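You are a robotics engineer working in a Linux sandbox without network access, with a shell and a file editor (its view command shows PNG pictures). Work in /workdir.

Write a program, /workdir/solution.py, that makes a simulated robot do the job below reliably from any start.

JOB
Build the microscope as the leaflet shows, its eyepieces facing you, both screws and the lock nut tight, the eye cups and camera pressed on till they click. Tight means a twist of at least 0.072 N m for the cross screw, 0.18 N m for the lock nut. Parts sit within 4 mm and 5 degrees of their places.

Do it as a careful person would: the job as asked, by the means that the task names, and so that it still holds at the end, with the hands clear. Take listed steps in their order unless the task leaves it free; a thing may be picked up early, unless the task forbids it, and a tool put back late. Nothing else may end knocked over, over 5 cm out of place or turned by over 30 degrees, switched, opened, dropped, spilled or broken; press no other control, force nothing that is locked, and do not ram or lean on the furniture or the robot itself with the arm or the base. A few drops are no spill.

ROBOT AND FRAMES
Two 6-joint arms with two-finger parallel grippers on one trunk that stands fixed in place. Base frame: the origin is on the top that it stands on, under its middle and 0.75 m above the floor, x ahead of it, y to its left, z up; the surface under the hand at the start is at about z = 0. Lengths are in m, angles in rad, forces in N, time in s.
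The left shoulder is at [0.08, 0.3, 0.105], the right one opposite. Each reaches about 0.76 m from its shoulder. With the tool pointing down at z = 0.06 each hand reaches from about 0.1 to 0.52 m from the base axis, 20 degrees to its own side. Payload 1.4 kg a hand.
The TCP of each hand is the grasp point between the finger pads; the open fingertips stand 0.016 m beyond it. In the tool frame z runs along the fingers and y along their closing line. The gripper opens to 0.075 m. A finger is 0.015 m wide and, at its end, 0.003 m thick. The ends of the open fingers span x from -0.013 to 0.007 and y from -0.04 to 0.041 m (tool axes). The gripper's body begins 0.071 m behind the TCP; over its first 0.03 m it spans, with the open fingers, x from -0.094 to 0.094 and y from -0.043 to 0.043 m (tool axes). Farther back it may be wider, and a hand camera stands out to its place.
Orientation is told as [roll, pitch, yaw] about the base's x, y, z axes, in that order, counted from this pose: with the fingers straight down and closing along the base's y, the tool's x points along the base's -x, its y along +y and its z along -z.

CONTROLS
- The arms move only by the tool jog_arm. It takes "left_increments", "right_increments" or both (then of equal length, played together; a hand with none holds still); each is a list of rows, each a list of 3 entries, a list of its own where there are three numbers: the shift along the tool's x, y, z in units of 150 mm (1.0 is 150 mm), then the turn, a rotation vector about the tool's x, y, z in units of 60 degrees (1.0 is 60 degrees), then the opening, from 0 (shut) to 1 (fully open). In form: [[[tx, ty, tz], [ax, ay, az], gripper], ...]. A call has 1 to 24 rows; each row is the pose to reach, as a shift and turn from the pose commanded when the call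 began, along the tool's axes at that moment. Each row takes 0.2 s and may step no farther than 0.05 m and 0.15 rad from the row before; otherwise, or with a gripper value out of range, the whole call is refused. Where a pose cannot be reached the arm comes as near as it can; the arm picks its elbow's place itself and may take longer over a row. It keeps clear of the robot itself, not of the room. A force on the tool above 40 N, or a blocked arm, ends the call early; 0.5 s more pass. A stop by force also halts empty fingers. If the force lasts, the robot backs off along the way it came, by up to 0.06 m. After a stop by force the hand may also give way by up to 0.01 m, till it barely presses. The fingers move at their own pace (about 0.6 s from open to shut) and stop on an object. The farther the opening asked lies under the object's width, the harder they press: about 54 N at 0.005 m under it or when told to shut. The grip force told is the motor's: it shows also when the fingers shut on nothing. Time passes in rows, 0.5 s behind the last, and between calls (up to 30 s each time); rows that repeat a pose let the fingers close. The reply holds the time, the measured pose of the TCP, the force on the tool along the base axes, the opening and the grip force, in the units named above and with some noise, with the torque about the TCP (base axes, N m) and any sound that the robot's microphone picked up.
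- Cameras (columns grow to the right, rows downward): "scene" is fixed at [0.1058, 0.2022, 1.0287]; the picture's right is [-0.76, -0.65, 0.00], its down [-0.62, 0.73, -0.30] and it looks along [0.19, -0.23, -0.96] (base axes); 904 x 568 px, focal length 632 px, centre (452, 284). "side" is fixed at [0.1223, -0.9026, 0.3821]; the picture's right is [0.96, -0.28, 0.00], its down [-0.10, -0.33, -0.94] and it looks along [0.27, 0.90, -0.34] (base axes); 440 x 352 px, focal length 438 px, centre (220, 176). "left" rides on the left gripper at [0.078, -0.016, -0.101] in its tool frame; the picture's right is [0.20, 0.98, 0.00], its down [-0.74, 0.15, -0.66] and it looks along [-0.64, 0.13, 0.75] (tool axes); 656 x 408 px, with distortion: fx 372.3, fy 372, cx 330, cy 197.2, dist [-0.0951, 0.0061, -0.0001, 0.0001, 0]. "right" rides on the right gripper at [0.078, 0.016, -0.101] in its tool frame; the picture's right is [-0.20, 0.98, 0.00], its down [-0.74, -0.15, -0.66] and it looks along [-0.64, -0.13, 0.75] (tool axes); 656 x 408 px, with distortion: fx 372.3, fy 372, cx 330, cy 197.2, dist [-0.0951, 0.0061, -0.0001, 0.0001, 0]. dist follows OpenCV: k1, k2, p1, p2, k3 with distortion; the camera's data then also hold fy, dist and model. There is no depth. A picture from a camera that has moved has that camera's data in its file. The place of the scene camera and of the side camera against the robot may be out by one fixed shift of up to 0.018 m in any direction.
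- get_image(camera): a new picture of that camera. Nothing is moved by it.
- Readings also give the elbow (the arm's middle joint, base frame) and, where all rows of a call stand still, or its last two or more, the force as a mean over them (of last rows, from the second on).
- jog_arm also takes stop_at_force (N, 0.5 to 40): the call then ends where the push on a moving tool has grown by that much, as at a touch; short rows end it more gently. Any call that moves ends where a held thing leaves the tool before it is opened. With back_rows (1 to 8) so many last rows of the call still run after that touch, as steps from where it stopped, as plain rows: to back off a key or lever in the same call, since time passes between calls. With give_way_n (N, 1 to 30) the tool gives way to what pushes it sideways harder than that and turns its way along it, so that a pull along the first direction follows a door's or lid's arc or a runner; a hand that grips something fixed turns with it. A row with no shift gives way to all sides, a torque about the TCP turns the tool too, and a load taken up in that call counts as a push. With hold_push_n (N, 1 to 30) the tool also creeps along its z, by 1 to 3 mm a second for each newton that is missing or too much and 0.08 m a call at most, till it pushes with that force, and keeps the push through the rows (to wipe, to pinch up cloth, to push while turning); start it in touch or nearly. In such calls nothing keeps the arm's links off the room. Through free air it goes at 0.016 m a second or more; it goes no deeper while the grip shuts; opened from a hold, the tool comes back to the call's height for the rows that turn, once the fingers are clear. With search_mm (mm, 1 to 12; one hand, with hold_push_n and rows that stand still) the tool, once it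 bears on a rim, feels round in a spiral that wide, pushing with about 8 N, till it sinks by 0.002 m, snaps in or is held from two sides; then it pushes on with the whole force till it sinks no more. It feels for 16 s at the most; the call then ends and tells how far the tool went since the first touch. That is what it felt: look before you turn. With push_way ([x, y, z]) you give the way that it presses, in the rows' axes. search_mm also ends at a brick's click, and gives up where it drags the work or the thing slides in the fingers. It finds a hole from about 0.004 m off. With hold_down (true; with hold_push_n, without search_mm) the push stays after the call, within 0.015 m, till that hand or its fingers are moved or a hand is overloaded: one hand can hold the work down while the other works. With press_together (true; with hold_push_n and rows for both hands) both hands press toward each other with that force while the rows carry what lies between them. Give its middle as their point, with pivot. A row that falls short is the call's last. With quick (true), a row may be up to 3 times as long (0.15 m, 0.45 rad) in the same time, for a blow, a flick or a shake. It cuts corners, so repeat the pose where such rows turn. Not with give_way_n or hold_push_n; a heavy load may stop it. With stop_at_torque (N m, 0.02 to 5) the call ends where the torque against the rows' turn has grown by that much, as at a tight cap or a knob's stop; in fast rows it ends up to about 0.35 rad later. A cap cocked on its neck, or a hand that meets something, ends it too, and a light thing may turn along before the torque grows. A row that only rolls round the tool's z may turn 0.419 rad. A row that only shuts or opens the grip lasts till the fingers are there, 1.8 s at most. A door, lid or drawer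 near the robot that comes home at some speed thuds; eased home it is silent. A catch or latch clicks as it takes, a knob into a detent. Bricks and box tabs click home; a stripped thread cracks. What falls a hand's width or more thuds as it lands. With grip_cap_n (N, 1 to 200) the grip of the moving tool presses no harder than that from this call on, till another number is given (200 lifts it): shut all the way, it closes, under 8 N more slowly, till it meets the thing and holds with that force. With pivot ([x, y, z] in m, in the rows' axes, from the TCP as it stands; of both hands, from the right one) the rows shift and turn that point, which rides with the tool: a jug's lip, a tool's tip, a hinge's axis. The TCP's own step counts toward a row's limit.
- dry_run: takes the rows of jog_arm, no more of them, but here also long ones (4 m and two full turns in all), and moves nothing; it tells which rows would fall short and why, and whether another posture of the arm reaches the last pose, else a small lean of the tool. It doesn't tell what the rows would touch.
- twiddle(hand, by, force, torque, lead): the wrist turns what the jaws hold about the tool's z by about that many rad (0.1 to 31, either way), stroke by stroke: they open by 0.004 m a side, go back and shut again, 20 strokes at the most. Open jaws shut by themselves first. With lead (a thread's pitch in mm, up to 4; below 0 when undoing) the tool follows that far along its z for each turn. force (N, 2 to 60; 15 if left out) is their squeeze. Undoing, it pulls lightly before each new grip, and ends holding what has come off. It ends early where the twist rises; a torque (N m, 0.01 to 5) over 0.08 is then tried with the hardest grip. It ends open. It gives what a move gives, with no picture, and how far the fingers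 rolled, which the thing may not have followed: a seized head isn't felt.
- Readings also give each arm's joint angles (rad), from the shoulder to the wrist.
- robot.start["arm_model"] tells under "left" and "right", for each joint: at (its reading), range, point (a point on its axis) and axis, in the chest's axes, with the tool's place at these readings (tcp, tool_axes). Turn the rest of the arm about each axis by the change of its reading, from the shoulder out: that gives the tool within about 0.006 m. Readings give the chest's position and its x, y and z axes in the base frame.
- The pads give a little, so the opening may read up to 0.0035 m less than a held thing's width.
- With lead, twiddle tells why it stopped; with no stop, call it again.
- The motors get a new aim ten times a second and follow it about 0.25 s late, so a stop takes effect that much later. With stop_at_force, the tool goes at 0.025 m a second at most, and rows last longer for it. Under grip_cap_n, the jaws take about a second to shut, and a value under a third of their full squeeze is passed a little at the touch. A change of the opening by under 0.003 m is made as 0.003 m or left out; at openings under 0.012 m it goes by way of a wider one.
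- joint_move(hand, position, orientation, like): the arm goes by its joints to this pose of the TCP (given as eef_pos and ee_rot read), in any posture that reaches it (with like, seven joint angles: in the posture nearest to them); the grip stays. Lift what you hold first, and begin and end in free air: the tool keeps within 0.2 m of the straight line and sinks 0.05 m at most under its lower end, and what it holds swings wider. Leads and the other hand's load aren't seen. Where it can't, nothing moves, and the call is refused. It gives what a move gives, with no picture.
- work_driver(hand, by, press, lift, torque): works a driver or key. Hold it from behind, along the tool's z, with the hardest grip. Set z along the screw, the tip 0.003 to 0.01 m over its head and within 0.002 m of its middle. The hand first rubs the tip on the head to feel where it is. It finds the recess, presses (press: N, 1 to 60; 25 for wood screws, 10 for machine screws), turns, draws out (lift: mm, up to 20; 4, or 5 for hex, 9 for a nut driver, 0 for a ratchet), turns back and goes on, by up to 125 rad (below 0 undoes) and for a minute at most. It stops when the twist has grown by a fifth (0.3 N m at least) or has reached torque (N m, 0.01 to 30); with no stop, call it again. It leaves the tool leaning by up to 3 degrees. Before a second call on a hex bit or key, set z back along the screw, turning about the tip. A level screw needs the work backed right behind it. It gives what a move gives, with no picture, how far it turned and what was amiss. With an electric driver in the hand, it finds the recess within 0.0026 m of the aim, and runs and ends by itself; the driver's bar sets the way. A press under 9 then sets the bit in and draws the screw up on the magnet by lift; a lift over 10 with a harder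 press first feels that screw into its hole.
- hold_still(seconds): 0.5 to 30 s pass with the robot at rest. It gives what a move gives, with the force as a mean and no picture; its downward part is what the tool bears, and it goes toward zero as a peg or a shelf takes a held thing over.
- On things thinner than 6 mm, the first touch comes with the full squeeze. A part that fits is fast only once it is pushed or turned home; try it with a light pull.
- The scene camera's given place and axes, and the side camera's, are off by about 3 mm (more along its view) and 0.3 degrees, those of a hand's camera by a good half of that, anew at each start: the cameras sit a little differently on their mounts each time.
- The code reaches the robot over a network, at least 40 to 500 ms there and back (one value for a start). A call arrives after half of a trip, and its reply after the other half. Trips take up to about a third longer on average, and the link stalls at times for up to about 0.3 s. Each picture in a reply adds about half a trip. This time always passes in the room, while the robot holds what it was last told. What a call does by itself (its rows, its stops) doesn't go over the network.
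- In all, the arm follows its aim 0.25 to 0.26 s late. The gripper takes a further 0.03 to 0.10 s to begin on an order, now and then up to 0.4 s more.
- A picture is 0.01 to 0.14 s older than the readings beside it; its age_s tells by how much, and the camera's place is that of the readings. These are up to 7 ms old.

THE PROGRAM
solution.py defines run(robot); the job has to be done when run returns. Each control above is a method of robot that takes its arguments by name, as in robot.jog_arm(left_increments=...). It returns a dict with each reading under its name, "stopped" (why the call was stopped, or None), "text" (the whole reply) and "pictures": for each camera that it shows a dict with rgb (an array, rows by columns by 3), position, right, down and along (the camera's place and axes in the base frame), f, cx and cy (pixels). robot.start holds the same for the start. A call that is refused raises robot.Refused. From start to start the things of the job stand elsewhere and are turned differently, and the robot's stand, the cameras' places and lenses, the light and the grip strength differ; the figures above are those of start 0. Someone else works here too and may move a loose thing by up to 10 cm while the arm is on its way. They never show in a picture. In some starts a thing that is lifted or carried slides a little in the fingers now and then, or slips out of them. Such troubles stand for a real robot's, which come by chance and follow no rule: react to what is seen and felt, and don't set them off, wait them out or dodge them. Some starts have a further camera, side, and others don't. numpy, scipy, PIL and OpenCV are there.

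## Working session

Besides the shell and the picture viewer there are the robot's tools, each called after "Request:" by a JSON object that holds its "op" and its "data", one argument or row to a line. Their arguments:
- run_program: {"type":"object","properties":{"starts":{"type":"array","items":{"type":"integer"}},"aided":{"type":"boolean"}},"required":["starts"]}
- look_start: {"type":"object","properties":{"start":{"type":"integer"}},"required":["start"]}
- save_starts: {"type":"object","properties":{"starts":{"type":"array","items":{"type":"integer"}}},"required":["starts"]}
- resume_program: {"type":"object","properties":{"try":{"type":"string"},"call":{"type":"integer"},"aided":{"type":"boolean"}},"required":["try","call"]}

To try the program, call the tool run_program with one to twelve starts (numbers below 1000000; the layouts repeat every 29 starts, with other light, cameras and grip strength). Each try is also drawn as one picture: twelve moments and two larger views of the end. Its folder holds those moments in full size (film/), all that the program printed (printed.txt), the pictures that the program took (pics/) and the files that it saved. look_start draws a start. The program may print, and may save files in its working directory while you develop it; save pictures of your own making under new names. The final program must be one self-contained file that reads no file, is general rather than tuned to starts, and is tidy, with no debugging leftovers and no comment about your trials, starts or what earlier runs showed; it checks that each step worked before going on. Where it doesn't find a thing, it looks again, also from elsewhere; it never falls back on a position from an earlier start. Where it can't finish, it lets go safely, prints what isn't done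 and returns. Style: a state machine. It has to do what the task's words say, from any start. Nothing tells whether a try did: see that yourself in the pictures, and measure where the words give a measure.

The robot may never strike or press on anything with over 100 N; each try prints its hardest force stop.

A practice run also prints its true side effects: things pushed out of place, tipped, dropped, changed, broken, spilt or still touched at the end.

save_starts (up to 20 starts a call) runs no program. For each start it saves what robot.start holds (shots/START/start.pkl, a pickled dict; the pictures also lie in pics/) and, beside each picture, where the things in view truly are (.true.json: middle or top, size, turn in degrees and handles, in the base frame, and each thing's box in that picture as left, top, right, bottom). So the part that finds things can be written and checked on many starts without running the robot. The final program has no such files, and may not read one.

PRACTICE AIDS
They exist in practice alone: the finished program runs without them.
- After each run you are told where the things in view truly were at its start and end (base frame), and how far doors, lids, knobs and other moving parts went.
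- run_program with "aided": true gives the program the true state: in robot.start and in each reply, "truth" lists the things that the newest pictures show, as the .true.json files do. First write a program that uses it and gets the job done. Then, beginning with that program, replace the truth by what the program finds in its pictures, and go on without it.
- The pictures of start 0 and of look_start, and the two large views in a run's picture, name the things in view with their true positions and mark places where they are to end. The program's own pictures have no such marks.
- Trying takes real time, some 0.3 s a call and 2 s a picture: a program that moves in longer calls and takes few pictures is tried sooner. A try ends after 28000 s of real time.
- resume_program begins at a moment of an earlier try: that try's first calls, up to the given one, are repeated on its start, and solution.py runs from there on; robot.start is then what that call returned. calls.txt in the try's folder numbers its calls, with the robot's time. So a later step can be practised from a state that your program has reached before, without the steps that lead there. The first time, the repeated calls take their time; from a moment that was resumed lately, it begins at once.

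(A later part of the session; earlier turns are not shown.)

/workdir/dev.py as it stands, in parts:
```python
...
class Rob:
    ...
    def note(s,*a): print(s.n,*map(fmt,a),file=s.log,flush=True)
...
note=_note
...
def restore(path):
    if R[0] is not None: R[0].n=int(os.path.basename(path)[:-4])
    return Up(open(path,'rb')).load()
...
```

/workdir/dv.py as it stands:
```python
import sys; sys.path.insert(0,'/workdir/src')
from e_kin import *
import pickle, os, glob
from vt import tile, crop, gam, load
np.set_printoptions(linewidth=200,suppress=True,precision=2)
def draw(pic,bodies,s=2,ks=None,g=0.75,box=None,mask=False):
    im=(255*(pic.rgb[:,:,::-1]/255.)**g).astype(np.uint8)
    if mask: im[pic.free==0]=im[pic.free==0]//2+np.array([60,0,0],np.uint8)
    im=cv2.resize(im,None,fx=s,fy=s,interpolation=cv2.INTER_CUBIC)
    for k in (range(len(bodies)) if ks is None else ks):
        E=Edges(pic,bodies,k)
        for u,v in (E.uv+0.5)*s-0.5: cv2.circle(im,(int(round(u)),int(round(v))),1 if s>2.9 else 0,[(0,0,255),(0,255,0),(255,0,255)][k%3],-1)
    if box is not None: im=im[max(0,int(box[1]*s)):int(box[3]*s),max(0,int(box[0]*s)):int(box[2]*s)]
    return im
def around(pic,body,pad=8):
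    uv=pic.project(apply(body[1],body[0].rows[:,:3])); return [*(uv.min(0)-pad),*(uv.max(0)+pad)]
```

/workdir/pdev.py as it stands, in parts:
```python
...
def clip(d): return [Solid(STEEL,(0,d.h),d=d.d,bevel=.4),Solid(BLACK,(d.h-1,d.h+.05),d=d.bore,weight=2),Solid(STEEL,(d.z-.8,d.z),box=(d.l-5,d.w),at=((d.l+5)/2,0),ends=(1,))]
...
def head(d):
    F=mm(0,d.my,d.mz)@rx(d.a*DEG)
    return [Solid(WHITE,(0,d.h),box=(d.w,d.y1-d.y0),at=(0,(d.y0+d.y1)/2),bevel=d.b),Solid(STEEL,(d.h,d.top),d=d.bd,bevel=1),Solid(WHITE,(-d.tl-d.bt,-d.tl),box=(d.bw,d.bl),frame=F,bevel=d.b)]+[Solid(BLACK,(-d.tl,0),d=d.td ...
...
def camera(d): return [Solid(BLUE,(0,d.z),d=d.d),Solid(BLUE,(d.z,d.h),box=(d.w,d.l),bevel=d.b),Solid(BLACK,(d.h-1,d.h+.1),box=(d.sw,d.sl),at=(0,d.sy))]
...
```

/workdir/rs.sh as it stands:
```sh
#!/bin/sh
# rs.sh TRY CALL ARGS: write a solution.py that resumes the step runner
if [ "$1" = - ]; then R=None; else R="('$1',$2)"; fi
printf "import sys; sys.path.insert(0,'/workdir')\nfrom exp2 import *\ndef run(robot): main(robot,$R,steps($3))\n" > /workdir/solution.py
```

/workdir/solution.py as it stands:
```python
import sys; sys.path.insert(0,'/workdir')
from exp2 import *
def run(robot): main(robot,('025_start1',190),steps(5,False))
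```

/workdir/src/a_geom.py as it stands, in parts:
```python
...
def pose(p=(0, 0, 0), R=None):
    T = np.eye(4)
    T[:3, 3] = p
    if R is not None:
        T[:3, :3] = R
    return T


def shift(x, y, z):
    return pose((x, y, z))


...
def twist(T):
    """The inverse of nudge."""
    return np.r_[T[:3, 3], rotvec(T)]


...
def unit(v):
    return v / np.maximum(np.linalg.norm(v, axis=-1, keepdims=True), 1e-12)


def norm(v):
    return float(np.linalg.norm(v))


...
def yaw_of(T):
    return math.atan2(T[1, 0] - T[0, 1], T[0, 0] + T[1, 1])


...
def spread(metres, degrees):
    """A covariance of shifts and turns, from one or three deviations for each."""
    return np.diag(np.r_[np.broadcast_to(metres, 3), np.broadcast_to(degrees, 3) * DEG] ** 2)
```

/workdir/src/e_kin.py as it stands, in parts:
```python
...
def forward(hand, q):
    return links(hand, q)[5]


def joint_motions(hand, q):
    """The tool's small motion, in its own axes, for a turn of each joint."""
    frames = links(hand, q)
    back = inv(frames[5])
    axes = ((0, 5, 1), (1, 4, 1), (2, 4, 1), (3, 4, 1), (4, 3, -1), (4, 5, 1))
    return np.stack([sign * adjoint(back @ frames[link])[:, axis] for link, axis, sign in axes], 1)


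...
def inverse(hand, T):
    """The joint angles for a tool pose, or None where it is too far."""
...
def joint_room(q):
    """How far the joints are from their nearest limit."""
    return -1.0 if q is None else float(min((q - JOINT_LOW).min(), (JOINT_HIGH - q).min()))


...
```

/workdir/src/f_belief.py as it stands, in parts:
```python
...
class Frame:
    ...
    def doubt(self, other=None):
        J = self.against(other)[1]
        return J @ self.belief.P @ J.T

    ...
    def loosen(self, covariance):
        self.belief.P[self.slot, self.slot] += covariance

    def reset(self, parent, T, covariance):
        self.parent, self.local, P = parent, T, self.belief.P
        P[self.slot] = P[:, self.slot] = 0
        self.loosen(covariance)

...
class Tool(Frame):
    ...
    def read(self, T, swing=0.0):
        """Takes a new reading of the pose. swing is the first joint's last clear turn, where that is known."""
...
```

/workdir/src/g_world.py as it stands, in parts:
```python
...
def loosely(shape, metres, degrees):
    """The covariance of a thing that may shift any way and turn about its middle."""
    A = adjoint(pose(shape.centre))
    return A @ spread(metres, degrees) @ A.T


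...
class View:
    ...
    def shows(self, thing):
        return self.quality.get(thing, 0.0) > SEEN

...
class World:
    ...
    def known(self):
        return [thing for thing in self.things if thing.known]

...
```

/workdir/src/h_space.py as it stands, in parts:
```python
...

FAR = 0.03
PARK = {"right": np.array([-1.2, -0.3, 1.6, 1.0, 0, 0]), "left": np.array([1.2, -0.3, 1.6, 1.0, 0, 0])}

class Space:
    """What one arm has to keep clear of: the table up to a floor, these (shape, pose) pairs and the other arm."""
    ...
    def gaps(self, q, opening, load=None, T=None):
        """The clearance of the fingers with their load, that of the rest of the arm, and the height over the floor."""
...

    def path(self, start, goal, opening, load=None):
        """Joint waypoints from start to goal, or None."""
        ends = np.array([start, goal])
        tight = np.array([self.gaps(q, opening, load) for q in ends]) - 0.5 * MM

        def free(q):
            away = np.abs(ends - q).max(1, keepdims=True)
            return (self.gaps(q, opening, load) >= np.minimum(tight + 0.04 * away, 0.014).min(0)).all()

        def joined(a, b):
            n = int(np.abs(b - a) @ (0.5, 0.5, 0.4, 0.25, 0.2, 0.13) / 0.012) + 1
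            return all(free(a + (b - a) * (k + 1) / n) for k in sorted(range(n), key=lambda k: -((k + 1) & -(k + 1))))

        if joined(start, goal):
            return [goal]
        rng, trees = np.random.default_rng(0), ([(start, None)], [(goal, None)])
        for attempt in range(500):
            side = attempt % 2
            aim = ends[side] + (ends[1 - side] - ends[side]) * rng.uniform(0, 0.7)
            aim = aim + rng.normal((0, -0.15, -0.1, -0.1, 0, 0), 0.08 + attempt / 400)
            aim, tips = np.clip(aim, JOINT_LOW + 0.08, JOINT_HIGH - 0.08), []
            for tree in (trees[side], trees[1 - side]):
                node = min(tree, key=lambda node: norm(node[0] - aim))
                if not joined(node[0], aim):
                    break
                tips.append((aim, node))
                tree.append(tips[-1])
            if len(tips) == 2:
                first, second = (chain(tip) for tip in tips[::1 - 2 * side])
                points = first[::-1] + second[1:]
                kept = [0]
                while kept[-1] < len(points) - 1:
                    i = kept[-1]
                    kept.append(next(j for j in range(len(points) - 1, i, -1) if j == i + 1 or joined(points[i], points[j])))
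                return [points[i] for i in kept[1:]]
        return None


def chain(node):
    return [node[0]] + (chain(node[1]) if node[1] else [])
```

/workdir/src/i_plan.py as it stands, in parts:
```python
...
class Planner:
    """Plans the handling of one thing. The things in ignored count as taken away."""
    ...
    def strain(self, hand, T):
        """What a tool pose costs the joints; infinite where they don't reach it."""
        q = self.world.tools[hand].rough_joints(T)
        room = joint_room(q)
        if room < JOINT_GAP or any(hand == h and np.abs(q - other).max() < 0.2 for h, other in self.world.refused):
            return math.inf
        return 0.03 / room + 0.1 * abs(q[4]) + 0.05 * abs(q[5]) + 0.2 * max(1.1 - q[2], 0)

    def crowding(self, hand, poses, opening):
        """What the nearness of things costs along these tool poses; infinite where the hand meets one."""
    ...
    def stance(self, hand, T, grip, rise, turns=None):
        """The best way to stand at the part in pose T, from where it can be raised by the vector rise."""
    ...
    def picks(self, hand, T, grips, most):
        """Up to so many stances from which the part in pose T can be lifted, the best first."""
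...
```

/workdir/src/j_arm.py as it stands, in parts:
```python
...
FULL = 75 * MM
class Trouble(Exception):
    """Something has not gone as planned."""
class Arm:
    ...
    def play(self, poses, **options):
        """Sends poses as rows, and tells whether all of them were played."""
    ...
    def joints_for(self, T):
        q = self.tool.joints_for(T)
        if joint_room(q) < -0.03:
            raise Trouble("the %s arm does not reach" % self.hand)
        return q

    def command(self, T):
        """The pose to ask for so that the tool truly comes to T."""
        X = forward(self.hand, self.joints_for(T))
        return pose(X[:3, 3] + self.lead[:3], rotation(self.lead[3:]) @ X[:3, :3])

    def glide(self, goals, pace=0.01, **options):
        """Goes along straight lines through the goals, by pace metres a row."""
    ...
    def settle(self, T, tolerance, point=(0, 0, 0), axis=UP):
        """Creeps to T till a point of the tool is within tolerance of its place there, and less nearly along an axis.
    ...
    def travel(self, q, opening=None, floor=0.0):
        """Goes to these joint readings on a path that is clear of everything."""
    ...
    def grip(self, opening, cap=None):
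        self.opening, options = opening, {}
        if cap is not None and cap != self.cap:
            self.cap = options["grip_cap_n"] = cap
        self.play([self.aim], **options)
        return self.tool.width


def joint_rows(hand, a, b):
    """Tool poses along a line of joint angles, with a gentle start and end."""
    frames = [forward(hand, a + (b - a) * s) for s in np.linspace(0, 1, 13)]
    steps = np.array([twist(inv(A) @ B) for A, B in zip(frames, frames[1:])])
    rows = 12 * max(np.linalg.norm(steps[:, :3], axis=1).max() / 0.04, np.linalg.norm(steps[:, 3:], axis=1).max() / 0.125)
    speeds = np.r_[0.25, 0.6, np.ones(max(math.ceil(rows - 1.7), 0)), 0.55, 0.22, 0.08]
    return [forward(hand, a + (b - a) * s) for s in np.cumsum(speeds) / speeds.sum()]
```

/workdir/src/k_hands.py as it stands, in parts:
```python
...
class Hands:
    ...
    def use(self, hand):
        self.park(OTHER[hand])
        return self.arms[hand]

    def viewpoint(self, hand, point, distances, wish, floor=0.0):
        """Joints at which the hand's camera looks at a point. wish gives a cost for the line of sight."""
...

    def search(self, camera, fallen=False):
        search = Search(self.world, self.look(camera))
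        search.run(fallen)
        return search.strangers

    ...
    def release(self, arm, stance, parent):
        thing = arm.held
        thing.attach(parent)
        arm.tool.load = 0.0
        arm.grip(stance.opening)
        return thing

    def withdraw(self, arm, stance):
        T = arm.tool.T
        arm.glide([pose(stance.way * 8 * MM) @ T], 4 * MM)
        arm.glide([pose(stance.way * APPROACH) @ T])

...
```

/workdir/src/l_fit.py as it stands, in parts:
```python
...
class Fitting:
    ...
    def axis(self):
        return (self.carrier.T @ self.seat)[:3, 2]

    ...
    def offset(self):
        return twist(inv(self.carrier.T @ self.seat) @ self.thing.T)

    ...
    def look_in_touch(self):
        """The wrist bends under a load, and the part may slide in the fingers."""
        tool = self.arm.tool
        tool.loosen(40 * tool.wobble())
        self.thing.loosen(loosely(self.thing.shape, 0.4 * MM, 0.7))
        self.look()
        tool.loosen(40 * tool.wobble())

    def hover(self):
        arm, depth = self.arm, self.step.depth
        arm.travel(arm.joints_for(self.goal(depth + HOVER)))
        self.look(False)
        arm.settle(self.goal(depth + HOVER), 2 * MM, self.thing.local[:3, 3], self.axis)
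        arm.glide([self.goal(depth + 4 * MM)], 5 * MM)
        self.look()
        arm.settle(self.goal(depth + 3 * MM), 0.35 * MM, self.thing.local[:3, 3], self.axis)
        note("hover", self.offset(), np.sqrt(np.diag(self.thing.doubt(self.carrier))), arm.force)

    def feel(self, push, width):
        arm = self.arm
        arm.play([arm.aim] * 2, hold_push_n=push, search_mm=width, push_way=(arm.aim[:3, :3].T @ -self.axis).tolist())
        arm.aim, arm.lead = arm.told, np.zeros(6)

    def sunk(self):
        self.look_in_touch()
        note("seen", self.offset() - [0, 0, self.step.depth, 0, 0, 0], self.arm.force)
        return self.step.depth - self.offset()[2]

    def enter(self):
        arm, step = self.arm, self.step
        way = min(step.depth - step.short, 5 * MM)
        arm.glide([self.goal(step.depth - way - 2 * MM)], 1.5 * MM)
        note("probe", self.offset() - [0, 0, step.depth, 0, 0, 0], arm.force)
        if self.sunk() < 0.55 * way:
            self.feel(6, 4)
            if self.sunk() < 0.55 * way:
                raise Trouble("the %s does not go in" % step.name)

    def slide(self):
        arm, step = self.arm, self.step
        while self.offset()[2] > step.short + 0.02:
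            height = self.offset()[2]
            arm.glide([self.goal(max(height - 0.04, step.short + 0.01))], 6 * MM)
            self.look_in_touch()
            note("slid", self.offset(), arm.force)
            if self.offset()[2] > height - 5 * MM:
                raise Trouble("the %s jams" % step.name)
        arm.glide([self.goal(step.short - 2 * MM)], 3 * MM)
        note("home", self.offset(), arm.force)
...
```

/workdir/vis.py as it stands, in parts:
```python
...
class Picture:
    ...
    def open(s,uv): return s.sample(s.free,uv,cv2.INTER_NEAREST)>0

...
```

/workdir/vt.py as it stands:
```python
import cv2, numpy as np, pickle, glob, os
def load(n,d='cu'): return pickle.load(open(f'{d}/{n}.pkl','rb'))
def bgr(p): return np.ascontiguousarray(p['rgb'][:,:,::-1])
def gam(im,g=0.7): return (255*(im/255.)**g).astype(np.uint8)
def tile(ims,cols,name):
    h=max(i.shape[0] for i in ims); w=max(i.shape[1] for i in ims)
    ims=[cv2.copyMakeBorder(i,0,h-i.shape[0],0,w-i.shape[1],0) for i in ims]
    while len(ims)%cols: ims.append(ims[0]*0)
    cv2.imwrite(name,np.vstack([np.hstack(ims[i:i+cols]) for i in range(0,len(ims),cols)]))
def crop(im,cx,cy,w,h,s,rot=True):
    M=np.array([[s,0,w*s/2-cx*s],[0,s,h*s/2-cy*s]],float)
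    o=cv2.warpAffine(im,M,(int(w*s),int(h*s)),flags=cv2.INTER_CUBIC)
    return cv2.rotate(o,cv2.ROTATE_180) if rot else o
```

View /workdir/v/a.png

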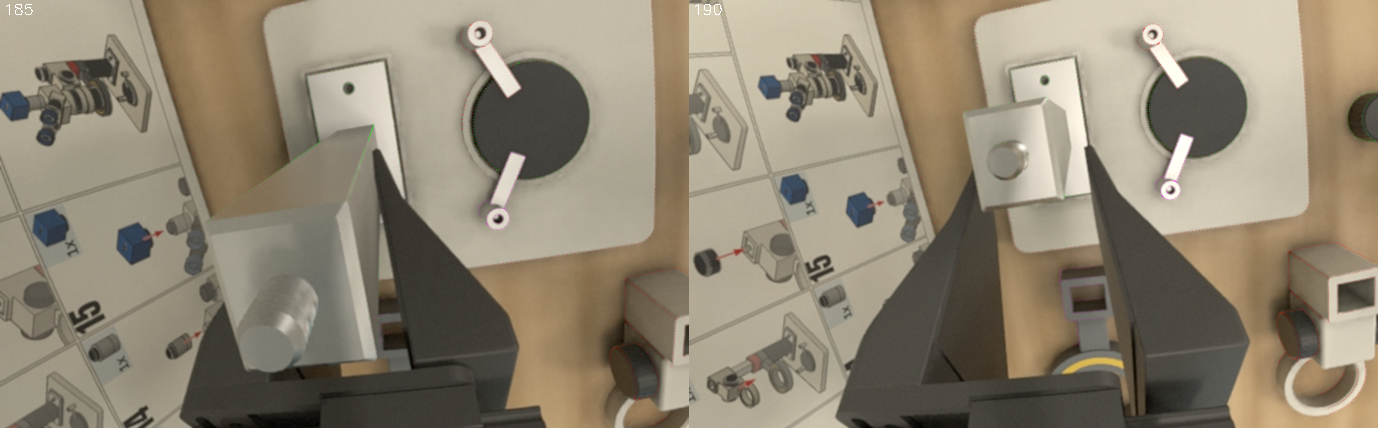

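```bash
cd /workdir; python3 - <<'E'
p='src/h_space.py'; s=open(p).read()
old=s[s.index("        rng, trees = np.random"):s.index("            aim, tips = np.clip")]
new='''        rng, trees = np.random.default_rng(0), ([(start, None)], [(goal, None)])
        for tree in trees:
            T = forward(self.tool.hand, tree[0][0])
            for way in (-T[:3, 2], unit(UP - T[:3, 2]), UP, -T[:3, 2] * (1, 1, 0)):
                node = tree[0]
                for k in range(1, 6):
                    q = inverse(self.tool.hand, pose(unit(way) * 0.03 * k) @ T)
                    if joint_room(q) < 0.03 or not joined(node[0], q):
                        break
                    node = (q, node)
                    tree.append(node)
        for attempt in range(600):
            side = attempt % 2
            here, there = (tree[rng.integers(len(tree))][0] for tree in (trees[side], trees[1 - side]))
            aim = here + (there - here) * rng.uniform(0, 0.7)
            aim = aim + rng.normal((0, -0.15, -0.1, -0.1, 0, 0), 0.08 + attempt / 400) * rng.choice((0.3, 1))
'''
s=s.replace(old,new); open(p,'w').write(s)
E
cat > t24.py <<'E'
from dev import *
H,built,st=restore('runs/025_start1/ck/190.pkl'); w=H.world
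t=[t for t in w.things if t.kind is SCREW and t.T[0,3]<.4][0]
P=Planner(w,t); p=[p for p in P.picks('right',t.T,P.grips,30) if p.grip.lean==39][0]
arm=H.arms['right']; q=arm.joints_for(pose(p.way*APPROACH)@p.T@p.grip.T)
sp=Space(w,'right',[(t.shape,t.T) for t in w.known()])
print(arm.tool.q,q,sp.gaps(arm.tool.q,.036),sp.gaps(q,.036),arm.tool.width)
t0=time.time(); print(sp.path(arm.tool.q,q,max(p.opening,arm.tool.width)),time.time()-t0)
E
python3 t24.py
```

```text
[ 0.15  0.44  1.36  1.47 -0.49 -1.4 ] [-1.21  0.6   1.41  1.25  0.75 -1.73] (np.float64(0.007828310883678339), np.float64(0.03), np.float64(0.13365420589714896)) (np.float64(0.018869128275853887), np.float64(0.03), np.float64(0.03004503621834359)) 0.0358
None 4.136596918106079
```

```bash
cd /workdir; python3 - <<'E'
p='src/h_space.py'; s=open(p).read()
old=s[s.index("    def path(self"):s.index("def chain(")]
new='''    def retreat(self, q, opening, load):
        """Joint steps along the shortest straight way out of a tight place."""
        T, gaps = forward(self.tool.hand, q), np.array(self.gaps(q, opening, load))
        found = []
        for way in (-T[:3, 2], unit(UP - T[:3, 2]), UP, unit(-T[:3, 2] * (1, 1, 0))) if gaps[:2].min() < ROOMY else ():
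            steps = []
            while len(steps) < 14:
                steps.append(inverse(self.tool.hand, pose(way * 0.012 * (len(steps) + 1)) @ T))
                now = np.array(self.gaps(steps[-1], opening, load)) if joint_room(steps[-1]) > 0.03 else -np.ones(3)
                if (now < np.minimum(gaps - MM, ROOMY)).any():
                    break
                if now[:2].min() > ROOMY:
                    found.append(steps)
                    break
        return min(found, key=len, default=[])

    def path(self, start, goal, opening, load=None):
        """Joint waypoints from start to goal, or None."""
        direct = self.route(start, goal, opening, load, 0)
        if direct:
            return direct
        first, last = ([q] + self.retreat(q, opening, load) for q in (start, goal))
        middle = self.route(first[-1], last[-1], opening, load, 600)
        return middle and first[1:] + middle + last[-2::-1]

    def route(self, start, goal, opening, load, attempts):
        """Grows random trees from both ends till they meet. The room asked for grows with the distance from the ends."""
        ends = np.array([start, goal])
        tight = np.array([self.gaps(q, opening, load) for q in ends]) - 0.5 * MM

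        def free(q):
            away = np.abs(ends - q).max(1, keepdims=True)
            return (self.gaps(q, opening, load) >= np.minimum(tight + 0.04 * away, ROOMY).min(0)).all()

        def joined(a, b):
            n = int(np.abs(b - a) @ (0.5, 0.5, 0.4, 0.25, 0.2, 0.13) / 0.012) + 1
            return all(free(a + (b - a) * (k + 1) / n) for k in sorted(range(n), key=lambda k: -((k + 1) & -(k + 1))))

        if joined(start, goal):
            return [goal]
        rng, trees = np.random.default_rng(0), ([(start, None)], [(goal, None)])
        for attempt in range(attempts):
            side = attempt % 2
            here, there = (tree[rng.integers(len(tree))][0] for tree in (trees[side], trees[1 - side]))
            aim = here + (there - here) * rng.uniform(0, 0.7)
            aim = aim + rng.normal((0, -0.15, -0.1, -0.1, 0, 0), 0.08 + attempt / 400)
            aim, tips = np.clip(aim, JOINT_LOW + 0.08, JOINT_HIGH - 0.08), []
            for tree in (trees[side], trees[1 - side]):
                node = min(tree, key=lambda node: norm(node[0] - aim))
                if not joined(node[0], aim):
                    break
                tips.append((aim, node))
                tree.append(tips[-1])
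            if len(tips) == 2:
                first, second = (chain(tip) for tip in tips[::1 - 2 * side])
                points = first[::-1] + second[1:]
                kept = [0]
                while kept[-1] < len(points) - 1:
                    i = kept[-1]
                    kept.append(next(j for j in range(len(points) - 1, i, -1) if j == i + 1 or joined(points[i], points[j])))
                return [points[i] for i in kept[1:]]
        return None


'''
s=s.replace(old,new).replace("FAR = 0.03\n","FAR, ROOMY = 0.03, 0.014\n"); open(p,'w').write(s)
p='src/j_arm.py'; s=open(p).read()
s=s.replace('''    speeds = np.r_[0.25, 0.6, np.ones(max(math.ceil(rows - 1.7), 0)), 0.55, 0.22, 0.08]
''','''    speeds = np.r_[0.25, 0.6, np.ones(max(math.ceil(rows - 1.7), 0)), 0.55, 0.22, 0.08] if rows > 0.35 else np.ones(1)
''')
open(p,'w').write(s)
E
python3 t24.py | cut -c1-600
```

```text
[ 0.15  0.44  1.36  1.47 -0.49 -1.4 ] [-1.21  0.6   1.41  1.25  0.75 -1.73] (np.float64(0.007828310883678339), np.float64(0.03), np.float64(0.13365420589714896)) (np.float64(0.018869128275853887), np.float64(0.03), np.float64(0.03004503621834359)) 0.0358
None 4.96756386756897
```

```bash
cd /workdir; cat >> t24.py <<'E'
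r=sp.retreat(arm.tool.q,.0358,None); print(len(r))
T=forward('right',arm.tool.q)
for way in (-T[:3, 2], unit(UP - T[:3, 2]), UP, unit(-T[:3, 2] * (1, 1, 0))):
    for k in range(1,12,2):
        q=inverse('right',pose(way*.012*k)@T); print('%.2f'%joint_room(q),np.round(np.array(sp.gaps(q,.0358))*1e3) if q is not None else None,end=' ')
    print()
E
python3 t24.py | cut -c1-600 | tail -5
```

```text
0
0.01 [  8.  30. 144.] -0.10 [ 10.  30. 165.] -0.22 [ 22.  30. 186.] -0.36 [ 30.  30. 207.] -0.56 [ 30.  13. 228.] -1.00 None 
0.01 [  8.  30. 145.] -0.10 [  7.  30. 168.] -0.22 [ 16.  30. 192.] -0.36 [ 30.  30. 215.] -0.54 [ 30.  15. 239.] -1.00 None 
0.02 [  8.  30. 146.] -0.08 [  8.  30. 170.] -0.19 [ 12.  30. 194.] -0.32 [ 28.  30. 218.] -0.48 [ 30.  20. 242.] -1.00 None 
0.04 [  8.  30. 134.] -0.01 [ 27.  30. 133.] -0.06 [ 30.  30. 133.] -0.12 [ 30.  30. 133.] -0.18 [ 30.  30. 133.] -0.25 [ 30.  30. 133.] 
```

```bash
cd /workdir; python3 - <<'E'
p='src/h_space.py'; s=open(p).read()
old=s[s.index("    def retreat(self"):s.index("    def path(self")]
new='''    def retreat(self, q, opening, load):
        """Joint steps along the shortest straight way out of a tight place. The tool tilts where a joint is at its end."""
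        T, gaps = forward(self.tool.hand, q), np.array(self.gaps(q, opening, load))
        low, high, found = np.minimum(q, JOINT_LOW + 0.05), np.maximum(q, JOINT_HIGH - 0.05), []
        for way in (-T[:3, 2], unit(UP - T[:3, 2]), UP, unit(-T[:3, 2] * (1, 1, 0))) if gaps[:2].min() < ROOMY else ():
            steps = [q]
            while len(steps) < 15:
                p, X = steps[-1], pose(way * 0.012 * len(steps)) @ T
                for _ in range(3):
                    J, error = joint_motions(self.tool.hand, p), twist(inv(forward(self.tool.hand, p)) @ X)
                    scale = np.array([1, 1, 1, 0.05, 0.05, 0.05])
                    step = np.linalg.lstsq(J * scale[:, None], error * scale, rcond=None)[0]
                    J[:, (p + step < low) | (p + step > high)] = 0
                    p = p + np.linalg.lstsq(J * scale[:, None], error * scale, rcond=None)[0]
                now = np.array(self.gaps(p, opening, load))
                if (now < np.minimum(gaps - 1.5 * MM, ROOMY)).any() or np.abs(p - steps[-1]).max() > 0.15 or joint_room(p) < 0:
                    break
                steps.append(p)
                if now[:2].min() > ROOMY:
                    found.append(steps[1:])
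                    break
        return min(found, key=len, default=[])

'''
s=s.replace(old,new); open(p,'w').write(s)
E
python3 t24.py | cut -c1-600 | head -4
```

```text
[ 0.15  0.44  1.36  1.47 -0.49 -1.4 ] [-1.21  0.6   1.41  1.25  0.75 -1.73] (np.float64(0.007828310883678339), np.float64(0.03), np.float64(0.13365420589714896)) (np.float64(0.018869128275853887), np.float64(0.03), np.float64(0.03004503621834359)) 0.0358
[array([ 0.19,  0.44,  1.36,  1.47, -0.49, -1.37]), array([ 0.22,  0.44,  1.36,  1.47, -0.49, -1.35]), array([ 0.35,  0.21,  1.19,  1.29, -0.13, -1.34]), array([-0.54,  0.27,  1.23,  1.27, -0.07, -1.56]), array([-1.21,  0.6 ,  1.41,  1.25,  0.75, -1.73])] 0.18024754524230957
2
0.01 [  8.  30. 144.] -0.10 [ 10.  30. 165.] -0.22 [ 22.  30. 186.] -0.36 [ 30.  30. 207.] -0.56 [ 30.  13. 228.] -1.00 None 
```

```bash
cd /workdir; cat > src/m_turn.py <<'E'
from l_fit import *
# ---------------------------------------------------------------------------------------------
# Running a screw or a nut down by strokes of the fingers. The column keeps the tool from standing
# upright over either, so the leaning hand swings round the thread's axis.


class Turning:
    def __init__(self, hands, step, carrier, thing):
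        self.hands, self.step, self.carrier, self.thing = hands, step, carrier, thing
        self.arm, self.head = hands.arms["right"], step.kind.shape.solids[-1]
        self.width = 2 * self.head.outer[0]
        self.opening = self.width + 9 * MM
        self.grip, self.first, self.last = self.plan()

    def goal(self, angle, height, grip=None):
        """The tool's pose with the lowest corner of the fingers at the lower edge of the head, or just over the seat."""
        edge = self.head.T[2, 3] - self.head.height
        return self.carrier.T @ self.step.seat @ rz(angle) @ shift(0, 0, edge + max(height - 1.5 * MM, 0.3 * MM)) @ (self.grip if grip is None else grip)

    def plan(self):
        """The grip with the longest free swing, and the angles at which that begins and ends."""
        planner, options = Planner(self.hands.world, self.thing), []
        angles = np.arange(360, 0, -6) * DEG
        for lean in LEANS[1:-1]:
            for flip, corner in ((0, 7 * MM), (math.pi, -6 * MM)):
                grip = ry(-lean * DEG) @ DOWN @ rz(flip) @ shift(-corner, 0, -16 * MM)
                poses = [[self.goal(a, h, grip) for h in (3 * MM, self.step.short + 6 * MM)] for a in angles]
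                free = [all(planner.strain("right", T) < math.inf for T in pair) and planner.crowding("right", pair, self.opening + 3 * MM) < math.inf
                        for pair in poses]
                runs = [(next((n for n in range(30) if not free[(k + n) % len(free)]), 30), k) for k in range(len(free))]
                count, k = max(runs)
                note("   swing", lean, flip, 6 * (count - 1), angles[k] / DEG)
                options.append((count - 0.08 * lean, count, k, grip))
        _, count, k, grip = max(options, key=lambda option: option[0])
        if count < 5:
            raise Trouble("there is no room to turn the %s" % self.step.name)
        return grip, angles[k], angles[k] - (count - 1) * 6 * DEG

    @property
    def height(self):
        return twist(inv(self.step.seat) @ self.thing.local)[2]

    def look(self):
        self.thing.loosen(spread(np.array([0.2, 0.2, 1.0]) * MM, np.array([0.5, 0.5, 0.01])))
        seen = self.hands.look("right", self.thing).shows(self.thing)
        note("  turning", seen, twist(inv(self.step.seat) @ self.thing.local), self.carrier.T[:2, 3] * 1000, yaw_of(self.carrier.T) / DEG)

    def swing(self, start, end, height, step=0.12):
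        angles = np.linspace(start, end, int(abs(end - start) / step) + 2)
        return self.arm.play([self.arm.command(self.goal(a, height)) for a in angles[1:]])

    def approach(self):
        arm, height = self.arm, self.height
        above = self.goal(self.first, height + 12 * MM)
        arm.travel(arm.joints_for(self.goal(self.first, self.step.short + 6 * MM)), self.opening + 8 * MM)
        self.look()
        arm.opening = self.opening

    def stroke(self, cap):
        arm, height = self.arm, self.height
        arm.glide([self.goal(self.first, height)], 3 * MM)
        arm.settle(self.goal(self.first, height), 0.7 * MM, (0, 0, 16 * MM))
        width = arm.grip(0, cap)
        f0, t0 = arm.force, arm.reply["right_wrist_torque"]
        self.swing(self.first, self.last, height)
        note("  stroke", cap, width, arm.tool.width, arm.reply["right_grip_force"], f0, arm.force, np.array(t0), np.array(arm.reply["right_wrist_torque"]), twist(inv(self.goal(self.last, height)) @ arm.tool.T))
        arm.grip(self.opening)
        self.swing(self.last, self.first, height + 1.5 * MM, 0.14)
        self.look()

    def run(self, caps=(15,) * 8):
        note("turning", self.first / DEG, self.last / DEG)
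        self.approach()
        for cap in caps:
            self.stroke(cap)
E
python3 - <<'E'
p='/workdir/src/l_fit.py'; s=open(p).read()
s=s.replace("if self.sunk() < 0.55 * way:\n            self.feel(6, 4)","if self.sunk() < 0.55 * way or step.kind is COLUMN:\n            self.feel(6, 4)")
open(p,'w').write(s)
E
./rs.sh 025_start1 171 5,False
```

```text
(no output)
```

Request:
{"op": "resume_program", "data": {
  "try": "025_start1",
  "call": 171
}}

```text
start 1: the program ran to its end; ended at 344 s after 14 calls; force stops 0; side effects: mi column is still touched; picture: runs/027_start1/film.png
truly, at the start (base frame, m): microscope base middle [0.361, -0.376, 0.015], turned -92.0 degrees; stage disc middle [0.166, -0.244, 0.004], turned 85.0 degrees; stage clip middle [0.087, -0.442, 0.009], turned -126.0 degrees; stage clip middle [0.15, -0.45, 0.009], turned 165.0 degrees; upright column middle [0.607, -0.025, 0.089], turned -122.0 degrees; long spacer middle [0.137, -0.125, 0.035], turned 121.0 degrees; ring lamp middle [0.422, -0.201, 0.01], turned 177.0 degrees; short spacer middle [0.478, -0.041, 0.01], turned 79.0 degrees; focus arm middle [0.253, -0.194, 0.025], turned -179.0 degrees; zoom barrel middle [0.471, -0.511, 0.051], turned 90.0 degrees; binocular head middle [0.546, -0.698, 0.031], turned 175.0 degrees; eyepiece middle [0.214, -0.631, 0.022], turned -93.0 degrees; eyepiece middle [0.41, -0.546, 0.022], turned -99.0 degrees; camera tube middle [0.3, -0.55, 0.021], turned 162.0 degrees; cross screw middle [0.517, -0.628, 0.004], turned 10.0 degrees; cross screw middle [0.31, -0.627, 0.004], turned 24.0 degrees
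truly, at the end (base frame, m): microscope base middle [0.361, -0.376, 0.015], turned -92.0 degrees; stage disc middle [0.331, -0.375, 0.022], turned 80.0 degrees; stage clip middle [0.35, -0.342, 0.027], turned -119.0 degrees; stage clip middle [0.347, -0.409, 0.027], turned 116.0 degrees; upright column middle [0.422, -0.38, 0.108], turned 88.0 degrees; long spacer middle [0.137, -0.125, 0.035], turned 121.0 degrees; ring lamp middle [0.422, -0.201, 0.01], turned 177.0 degrees; short spacer middle [0.478, -0.041, 0.01], turned 79.0 degrees; focus arm middle [0.253, -0.194, 0.025], turned -179.0 degrees; zoom barrel middle [0.471, -0.511, 0.051], turned 90.0 degrees; binocular head middle [0.546, -0.698, 0.031], turned 175.0 degrees; eyepiece middle [0.214, -0.631, 0.022], turned -93.0 degrees; eyepiece middle [0.41, -0.546, 0.022], turned -99.0 degrees; camera tube middle [0.3, -0.55, 0.021], turned 162.0 degrees; lock nut middle [0.208, -0.348, 0.009], turned 18.0 degrees; eye cup middle [0.357, -0.522, 0.008], turned 157.0 degrees
```

```bash
cd /workdir; cat runs/027_start1/log.txt | cut -c1-220
```

```text
171 ===== column
175   look base:161/0.86 colum:155/0.88 arm:156/0.51 disc:108/0.57 clip:79/0.85 clip:72/0.91 lamp:12/0.70
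178   look base:172/0.84 colum:156/0.88 arm:118/0.42 disc:104/0.59 clip:81/0.84 clip:74/0.88 lamp:10/0.66
181 hover [0.1 0.2 6.2|-0.3 0.2 -0.0] [0.3 0.2 0.3|0.1 0.1 0.1] [-3.6 -1.5 -3.8]
182 probe [1.2 0.2 -2.6|-0.4 -0.3 -0.1] [3.2 2.2 2.2]
183   look base:182/0.89 colum:156/0.88 arm:101/0.38 disc:101/0.64 clip:84/0.83 clip:77/0.87 lamp:6/0.59
183 seen [-0.0 0.2 -2.1|-0.3 -0.4 -0.0] [3.2 2.2 2.2]
184    ! the right tool went since the first touch: [0.0004, -0.0025, 0.0004]
185   nudged column 0.4329 0.6488 [-6.5 -0.4 1.7|-2.6 4.6 0.4]
185   nudged ring lamp 0.5402 0.7617 [-0.8 0.2 -0.0|0.0 0.0 0.9]
185   look base:193/0.86 colum:156/0.65 disc:105/0.58 clip:82/0.84 arm:81/0.35 clip:77/0.88 lamp:15/0.76
185 seen [0.2 0.1 0.2|-2.8 1.1 -0.0] [2.7 5.4 7.8]
185 Traceback (most recent call last):
  File "/workdir/exp2.py", line 29, in main
    try: body(rob,*(restore(f'/workdir/runs/{resume[0]}/ck/{resume[1]}.pkl') if resume else ()))
         ~~~~^^^^^^^^^^^^^^^^^^^^^^^^^^^^^^^^^^^^^^^^^^^^^^^^^^^^^^^^^^^^^^^^^^^^^^^^^^^^^^^^^^^
  File "/workdir/exp2.py", line 40, in body
    F=Fitting(H,step,carrier,st); F.hover(); F.enter(); F.slide()
                                             ~~~~~~~^^
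  File "/workdir/src/l_fit.py", line 64, in enter
    raise Trouble("the %s does not go in" % step.name)
j_arm.Trouble: the column does not go in
```

```bash
cd /workdir; python3 - <<'E'
p='src/l_fit.py'; s=open(p).read()
old=s[s.index("    def hover(self"):]
new='''    def hover(self):
        arm, depth = self.arm, self.step.depth
        arm.glide([self.goal(depth + 4 * MM)], 4 * MM)
        self.look()
        arm.settle(self.goal(depth + 3 * MM), 0.35 * MM, self.thing.local[:3, 3], self.axis)
        note("hover", self.offset(), np.sqrt(np.diag(self.thing.doubt(self.carrier))), arm.force)

    def feel(self, push, width):
        arm = self.arm
        arm.play([arm.aim] * 2, hold_push_n=push, search_mm=width, push_way=(arm.aim[:3, :3].T @ -self.axis).tolist())
        arm.aim, arm.lead = arm.told, np.zeros(6)

    def sunk(self):
        self.look_in_touch()
        note("seen", self.offset() - [0, 0, self.step.depth, 0, 0, 0], self.arm.force)
        return self.step.depth - self.offset()[2]

    def enter(self):
        """Brings the part's end into the seat. Feeling round would tip a part that is held high, so that comes later."""
        arm, step = self.arm, self.step
        arm.travel(arm.joints_for(self.goal(step.depth + HOVER)))
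        self.look(False)
        arm.settle(self.goal(step.depth + HOVER), 2 * MM, self.thing.local[:3, 3], self.axis)
        way, low = min(step.depth - step.short, 5 * MM), self.stance.grip.T[2, 3] < 45 * MM
        for attempt in range(5):
            self.hover()
            arm.glide([self.goal(step.depth - way - 2 * MM)], 1.5 * MM)
            note("probe", self.offset() - [0, 0, step.depth, 0, 0, 0], arm.force)
            if self.sunk() > 0.5 * way:
                return
            if low or attempt > 1:
                self.feel(6, 4 if low else 2)
                if self.sunk() > 0.5 * way:
                    return
            arm.glide([pose(self.axis * (way + 4 * MM)) @ arm.tool.T], 4 * MM)
            self.look_in_touch()
        raise Trouble("the %s does not go in" % step.name)

    def slide(self):
        arm, step = self.arm, self.step
        while self.offset()[2] > step.short + 0.02:
            height = self.offset()[2]
            arm.glide([self.goal(max(height - 0.04, step.short + 0.01))], 6 * MM)
            self.look_in_touch()
            note("slid", self.offset(), arm.force)
            if self.offset()[2] > height - 5 * MM:
                raise Trouble("the %s jams" % step.name)
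        arm.glide([self.goal(step.short - 2 * MM)], 3 * MM)
        note("home", self.offset(), arm.force)

    def let_go(self):
        self.hands.release(self.arm, self.stance, self.carrier)
        self.thing.reset(self.carrier, self.seat @ shift(0, 0, self.step.short * (self.step.finish == "screw")), loosely(self.thing.shape, 1.5 * MM, 2))
        self.hands.withdraw(self.arm, self.stance)
        view = self.hands.look(self.arm.hand)
        note("result", view.shows(self.thing), twist(inv(self.seat) @ self.thing.local), np.sqrt(np.diag(self.thing.doubt(self.carrier))))
        if self.step.depth < 5 * MM:
            self.thing.loosen(loosely(self.thing.shape, 1 * MM, 1))
            view = self.hands.inspect(self.thing.T[:3, 3], lambda ray: abs(ray[2] + 0.3))
            note("side", view.shows(self.thing), twist(inv(self.seat) @ self.thing.local), np.sqrt(np.diag(self.thing.doubt(self.carrier))))
'''
s=s.replace(old,new); open(p,'w').write(s)
p='src/k_hands.py'; s=open(p).read()
s=s.replace('''    def search(self, camera''','''    def inspect(self, point, wish):
        """Looks at a point from near by with the right hand's camera."""
        q = self.viewpoint("right", point, (0.17, 0.21, 0.26), wish)
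        if q is not None:
            self.use("right").travel(q, FULL)
        return self.look("right")

    def search(self, camera''')
open(p,'w').write(s)
E
./rs.sh 025_start1 171 5,False
```

```text
(no output)
```

Request:
{"op": "resume_program", "data": {
  "try": "025_start1",
  "call": 171
}}

```text
start 1: the program ran to its end; ended at 308 s after 0 calls; force stops 0; side effects: mi column is still touched; picture: runs/028_start1/film.png
truly, at the start (base frame, m): microscope base middle [0.361, -0.376, 0.015], turned -92.0 degrees; stage disc middle [0.166, -0.244, 0.004], turned 85.0 degrees; stage clip middle [0.087, -0.442, 0.009], turned -126.0 degrees; stage clip middle [0.15, -0.45, 0.009], turned 165.0 degrees; upright column middle [0.607, -0.025, 0.089], turned -122.0 degrees; long spacer middle [0.137, -0.125, 0.035], turned 121.0 degrees; ring lamp middle [0.422, -0.201, 0.01], turned 177.0 degrees; short spacer middle [0.478, -0.041, 0.01], turned 79.0 degrees; focus arm middle [0.253, -0.194, 0.025], turned -179.0 degrees; zoom barrel middle [0.471, -0.511, 0.051], turned 90.0 degrees; binocular head middle [0.546, -0.698, 0.031], turned 175.0 degrees; eyepiece middle [0.214, -0.631, 0.022], turned -93.0 degrees; eyepiece middle [0.41, -0.546, 0.022], turned -99.0 degrees; camera tube middle [0.3, -0.55, 0.021], turned 162.0 degrees; cross screw middle [0.517, -0.628, 0.004], turned 10.0 degrees; cross screw middle [0.31, -0.627, 0.004], turned 24.0 degrees
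truly, at the end (base frame, m): microscope base middle [0.361, -0.376, 0.015], turned -92.0 degrees; stage disc middle [0.331, -0.375, 0.022], turned 80.0 degrees; stage clip middle [0.35, -0.342, 0.027], turned -119.0 degrees; stage clip middle [0.347, -0.409, 0.027], turned 116.0 degrees; upright column middle [0.499, -0.119, 0.1], turned -90.0 degrees; long spacer middle [0.137, -0.125, 0.035], turned 121.0 degrees; ring lamp middle [0.422, -0.201, 0.01], turned 177.0 degrees; short spacer middle [0.478, -0.041, 0.01], turned 79.0 degrees; focus arm middle [0.253, -0.194, 0.025], turned -179.0 degrees; zoom barrel middle [0.471, -0.511, 0.051], turned 90.0 degrees; binocular head middle [0.546, -0.698, 0.031], turned 175.0 degrees; eyepiece middle [0.214, -0.631, 0.022], turned -93.0 degrees; eyepiece middle [0.41, -0.546, 0.022], turned -99.0 degrees; camera tube middle [0.3, -0.55, 0.021], turned 162.0 degrees; cross screw middle [0.31, -0.627, 0.004], turned 24.0 degrees; lock nut middle [0.208, -0.348, 0.009], turned 18.0 degrees
```

```bash
cd /workdir; cat runs/028_start1/log.txt | cut -c1-220
```

```text
171 ===== column
171 Traceback (most recent call last):
  File "/workdir/exp2.py", line 29, in main
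    try: body(rob,*(restore(f'/workdir/runs/{resume[0]}/ck/{resume[1]}.pkl') if resume else ()))
         ~~~~^^^^^^^^^^^^^^^^^^^^^^^^^^^^^^^^^^^^^^^^^^^^^^^^^^^^^^^^^^^^^^^^^^^^^^^^^^^^^^^^^^^
  File "/workdir/exp2.py", line 40, in body
    F=Fitting(H,step,carrier,st); F.hover(); F.enter(); F.slide()
                                  ~~~~~~~^^
  File "/workdir/src/l_fit.py", line 38, in hover
    arm.glide([self.goal(depth + 4 * MM)], 4 * MM)
    ~~~~~~~~~^^^^^^^^^^^^^^^^^^^^^^^^^^^^^^^^^^^^^
  File "/workdir/src/j_arm.py", line 69, in glide
    goal = self.command(between(start, T, (k + 1) / n))
  File "/workdir/src/j_arm.py", line 59, in command
    X = forward(self.hand, self.joints_for(T))
                           ~~~~~~~~~~~~~~~^^^
  File "/workdir/src/j_arm.py", line 54, in joints_for
    raise Trouble("the %s arm does not reach" % self.hand)
j_arm.Trouble: the right arm does not reach
```

```bash
cd /workdir; sed -i 's/F.hover(); F.enter()/F.enter()/' exp2.py
```

```text
(no output)
```

Request:
{"op": "resume_program", "data": {
  "try": "025_start1",
  "call": 171
}}

```text
start 1: the program ran to its end; ended at 373 s after 43 calls; force stops 0; side effects: none; picture: runs/029_start1/film.png
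truly, at the start (base frame, m): microscope base middle [0.361, -0.376, 0.015], turned -92.0 degrees; stage disc middle [0.166, -0.244, 0.004], turned 85.0 degrees; stage clip middle [0.087, -0.442, 0.009], turned -126.0 degrees; stage clip middle [0.15, -0.45, 0.009], turned 165.0 degrees; upright column middle [0.607, -0.025, 0.089], turned -122.0 degrees; long spacer middle [0.137, -0.125, 0.035], turned 121.0 degrees; ring lamp middle [0.422, -0.201, 0.01], turned 177.0 degrees; short spacer middle [0.478, -0.041, 0.01], turned 79.0 degrees; focus arm middle [0.253, -0.194, 0.025], turned -179.0 degrees; zoom barrel middle [0.471, -0.511, 0.051], turned 90.0 degrees; binocular head middle [0.546, -0.698, 0.031], turned 175.0 degrees; eyepiece middle [0.214, -0.631, 0.022], turned -93.0 degrees; eyepiece middle [0.41, -0.546, 0.022], turned -99.0 degrees; camera tube middle [0.3, -0.55, 0.021], turned 162.0 degrees; cross screw middle [0.517, -0.628, 0.004], turned 10.0 degrees; cross screw middle [0.31, -0.627, 0.004], turned 24.0 degrees
truly, at the end (base frame, m): microscope base middle [0.361, -0.376, 0.015], turned -92.0 degrees; stage disc middle [0.331, -0.375, 0.022], turned 80.0 degrees; stage clip middle [0.35, -0.342, 0.027], turned -119.0 degrees; stage clip middle [0.347, -0.409, 0.027], turned 116.0 degrees; upright column middle [0.421, -0.379, 0.107], turned 88.0 degrees; long spacer middle [0.137, -0.125, 0.035], turned 121.0 degrees; ring lamp middle [0.422, -0.201, 0.01], turned 177.0 degrees; short spacer middle [0.478, -0.041, 0.01], turned 79.0 degrees; focus arm middle [0.253, -0.194, 0.025], turned -179.0 degrees; zoom barrel middle [0.471, -0.511, 0.051], turned 90.0 degrees; binocular head middle [0.546, -0.698, 0.031], turned 175.0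 degrees; eyepiece middle [0.214, -0.631, 0.022], turned -93.0 degrees; eyepiece middle [0.41, -0.546, 0.022], turned -99.0 degrees; camera tube middle [0.3, -0.55, 0.021], turned 162.0 degrees; cross screw middle [0.517, -0.628, 0.004], turned 10.0 degrees; cross screw middle [0.422, -0.346, 0.025], turned 115.0 degrees
```

```bash
cd /workdir; cat runs/029_start1/log.txt | cut -c1-220
```

```text
171 ===== column
175   look base:161/0.86 colum:155/0.88 arm:156/0.50 disc:108/0.57 clip:79/0.85 clip:72/0.91 lamp:12/0.73
178   look base:171/0.83 colum:156/0.88 arm:116/0.37 disc:104/0.55 clip:80/0.84 clip:74/0.88 lamp:10/0.66
179 hover [0.0 -0.2 6.3|0.0 0.5 0.1] [0.4 0.2 0.3|0.1 0.1 0.1] [-2.9 -1.1 -3.9]
180 probe [0.7 -0.3 -2.6|-0.2 0.2 -0.1] [3 1.4 0.3]
181   look base:185/0.88 colum:156/0.88 arm:101/0.37 disc:100/0.59 clip:84/0.84 clip:77/0.89 lamp:7/0.31
181 seen [0.1 -0.0 -2.5|-0.2 0.2 0.0] [3 1.4 0.3]
182 home [0.0 0.5 0.7|-0.1 0.2 0.1] [1.5 2.5 0]
186   look base:226/0.86 arm:194/0.57 colum:122/0.93 disc:95/0.55 lamp:81/0.62 clip:68/0.86 clip:65/0.92 nut:29/0.94
186 result True [0.1 0.0 1.3|0.0 0.0 0.0] [0.3 0.3 0.4|0.1 0.1 0.3]
188   look base:335/0.80 barre:290/0.85 colum:231/0.69 clip:83/0.74 lamp:81/0.69 arm:74/0.82 disc:37/0.86 eyepi:13/0.48 clip:7/0.84
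188 side True [-0.4 1.0 1.6|0.4 0.3 0.3] [0.6 0.7 0.3|0.3 0.2 0.3]
188 == checkpoint done t=335
188 ===== left screw
188 fittings 18 c1.9 l0 w8 h-93 z29 b1.0 c1.9 l0 w8 h-93 z29 b1.0 c2.0 l0 w8 h-93 z30 b1.0
188 pick c0.9 l39 w8 h26 z24 fit c2.5 l39 w8 h-77^ z24 b1.5
190   look base:111/0.80 colum:158/0.61 head:117/0.81 eyepi:89/0.71 camer:79/0.81 tube:63/0.69 block:43/0.55 eyepi:51/0.85 barre:44/0.92 clip:38/0.68 lamp:37/0.90 disc:28/0.80 screw:26/0.55 cup:26/0.72 clip:18/0.62
193   nudged screw 0.5523 0.751 [-0.6 -0.2 -4.9|1.0 0.0 -0.1]
193   look head:116/0.82 colum:98/0.61 eyepi:86/0.64 base:30/0.88 camer:60/0.81 eyepi:30/0.89 screw:25/0.75 barre:21/0.79 block:20/0.70 clip:9/0.66 clip:7/0.49
197 grip screw 0.0076 [-0.0 -0.7 0.4|0.1 0.0 -0.2]
198 == checkpoint held t=350
202   look base:110/0.77 colum:116/0.76 disc:98/0.66 clip:97/0.79 clip:52/0.74 arm:31/0.29
202 held thing not seen
204   look base:119/0.80 colum:109/0.80 clip:107/0.80 disc:98/0.67 clip:35/0.69 arm:24/0.20
204 held thing not seen
207 hover [-0.1 -0.1 17.2|0.0 0.0 0.4] [0.5 0.4 1.1|0.5 0.5 0.5] [0.8 0.7 -1.3]
208 probe [0.9 0.1 -4.6|0.3 -0.1 0.5] [0.8 0.9 2]
209   look base:114/0.79 clip:114/0.78 colum:98/0.80 disc:97/0.68 clip:30/0.80 arm:16/0.45
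209 held thing not seen
209 seen [1.1 0.2 -4.3|0.3 -0.1 0.4] [0.8 0.9 2]
210 home [1.5 0.1 9.9|0.3 -0.3 0.5] [-1.3 -0.2 2.9]
214   look base:149/0.81 disc:99/0.60 clip:90/0.85 colum:88/0.84 lamp:81/0.44 arm:55/0.33 clip:25/0.91 screw:10/0.50
214 result True [-0.6 0.4 8.3|-0.1 -0.1 0.0] [0.7 0.7 1.4|2.0 2.0 2.0]
214 == checkpoint started t=372
```

```bash
cd /workdir; python3 ov.py 29 193 204 214 -s 3 -k screw -c 0,0,150,150; cp v/a.png v/b.png; python3 ov.py 29 188 -s 2 -c 100,60,560,260; python3 -c "
import cv2,numpy as np
a,b=cv2.imread('v/a.png'),cv2.imread('v/b.png'); w=max(a.shape[1],b.shape[1]); cv2.imwrite('v/a.png',np.vstack([np.pad(x,((0,0),(0,w-x.shape[1]),(0,0))) for x in (b,a)]))"
```

```text
  nudged screw 0.5523 0.751 [-0.6 -0.2 -4.9|1.0 0.0 -0.1]
193 head:116/0.82 colum:98/0.61 eyepi:86/0.64 base:30/0.88 camer:60/0.81 eyepi:30/0.89 screw:25/0.75 barre:21/0.79 block:20/0.70 clip:9/0.66 clip:7/0.49
204 base:119/0.80 colum:109/0.80 clip:107/0.80 disc:98/0.67 clip:35/0.69 arm:24/0.20
214 base:149/0.81 disc:99/0.60 clip:90/0.85 colum:88/0.84 lamp:81/0.44 arm:55/0.33 clip:25/0.91 screw:10/0.50
188 base:335/0.80 barre:290/0.85 colum:231/0.69 clip:83/0.74 lamp:81/0.69 arm:74/0.82 disc:37/0.86 eyepi:13/0.48 clip:7/0.84
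```

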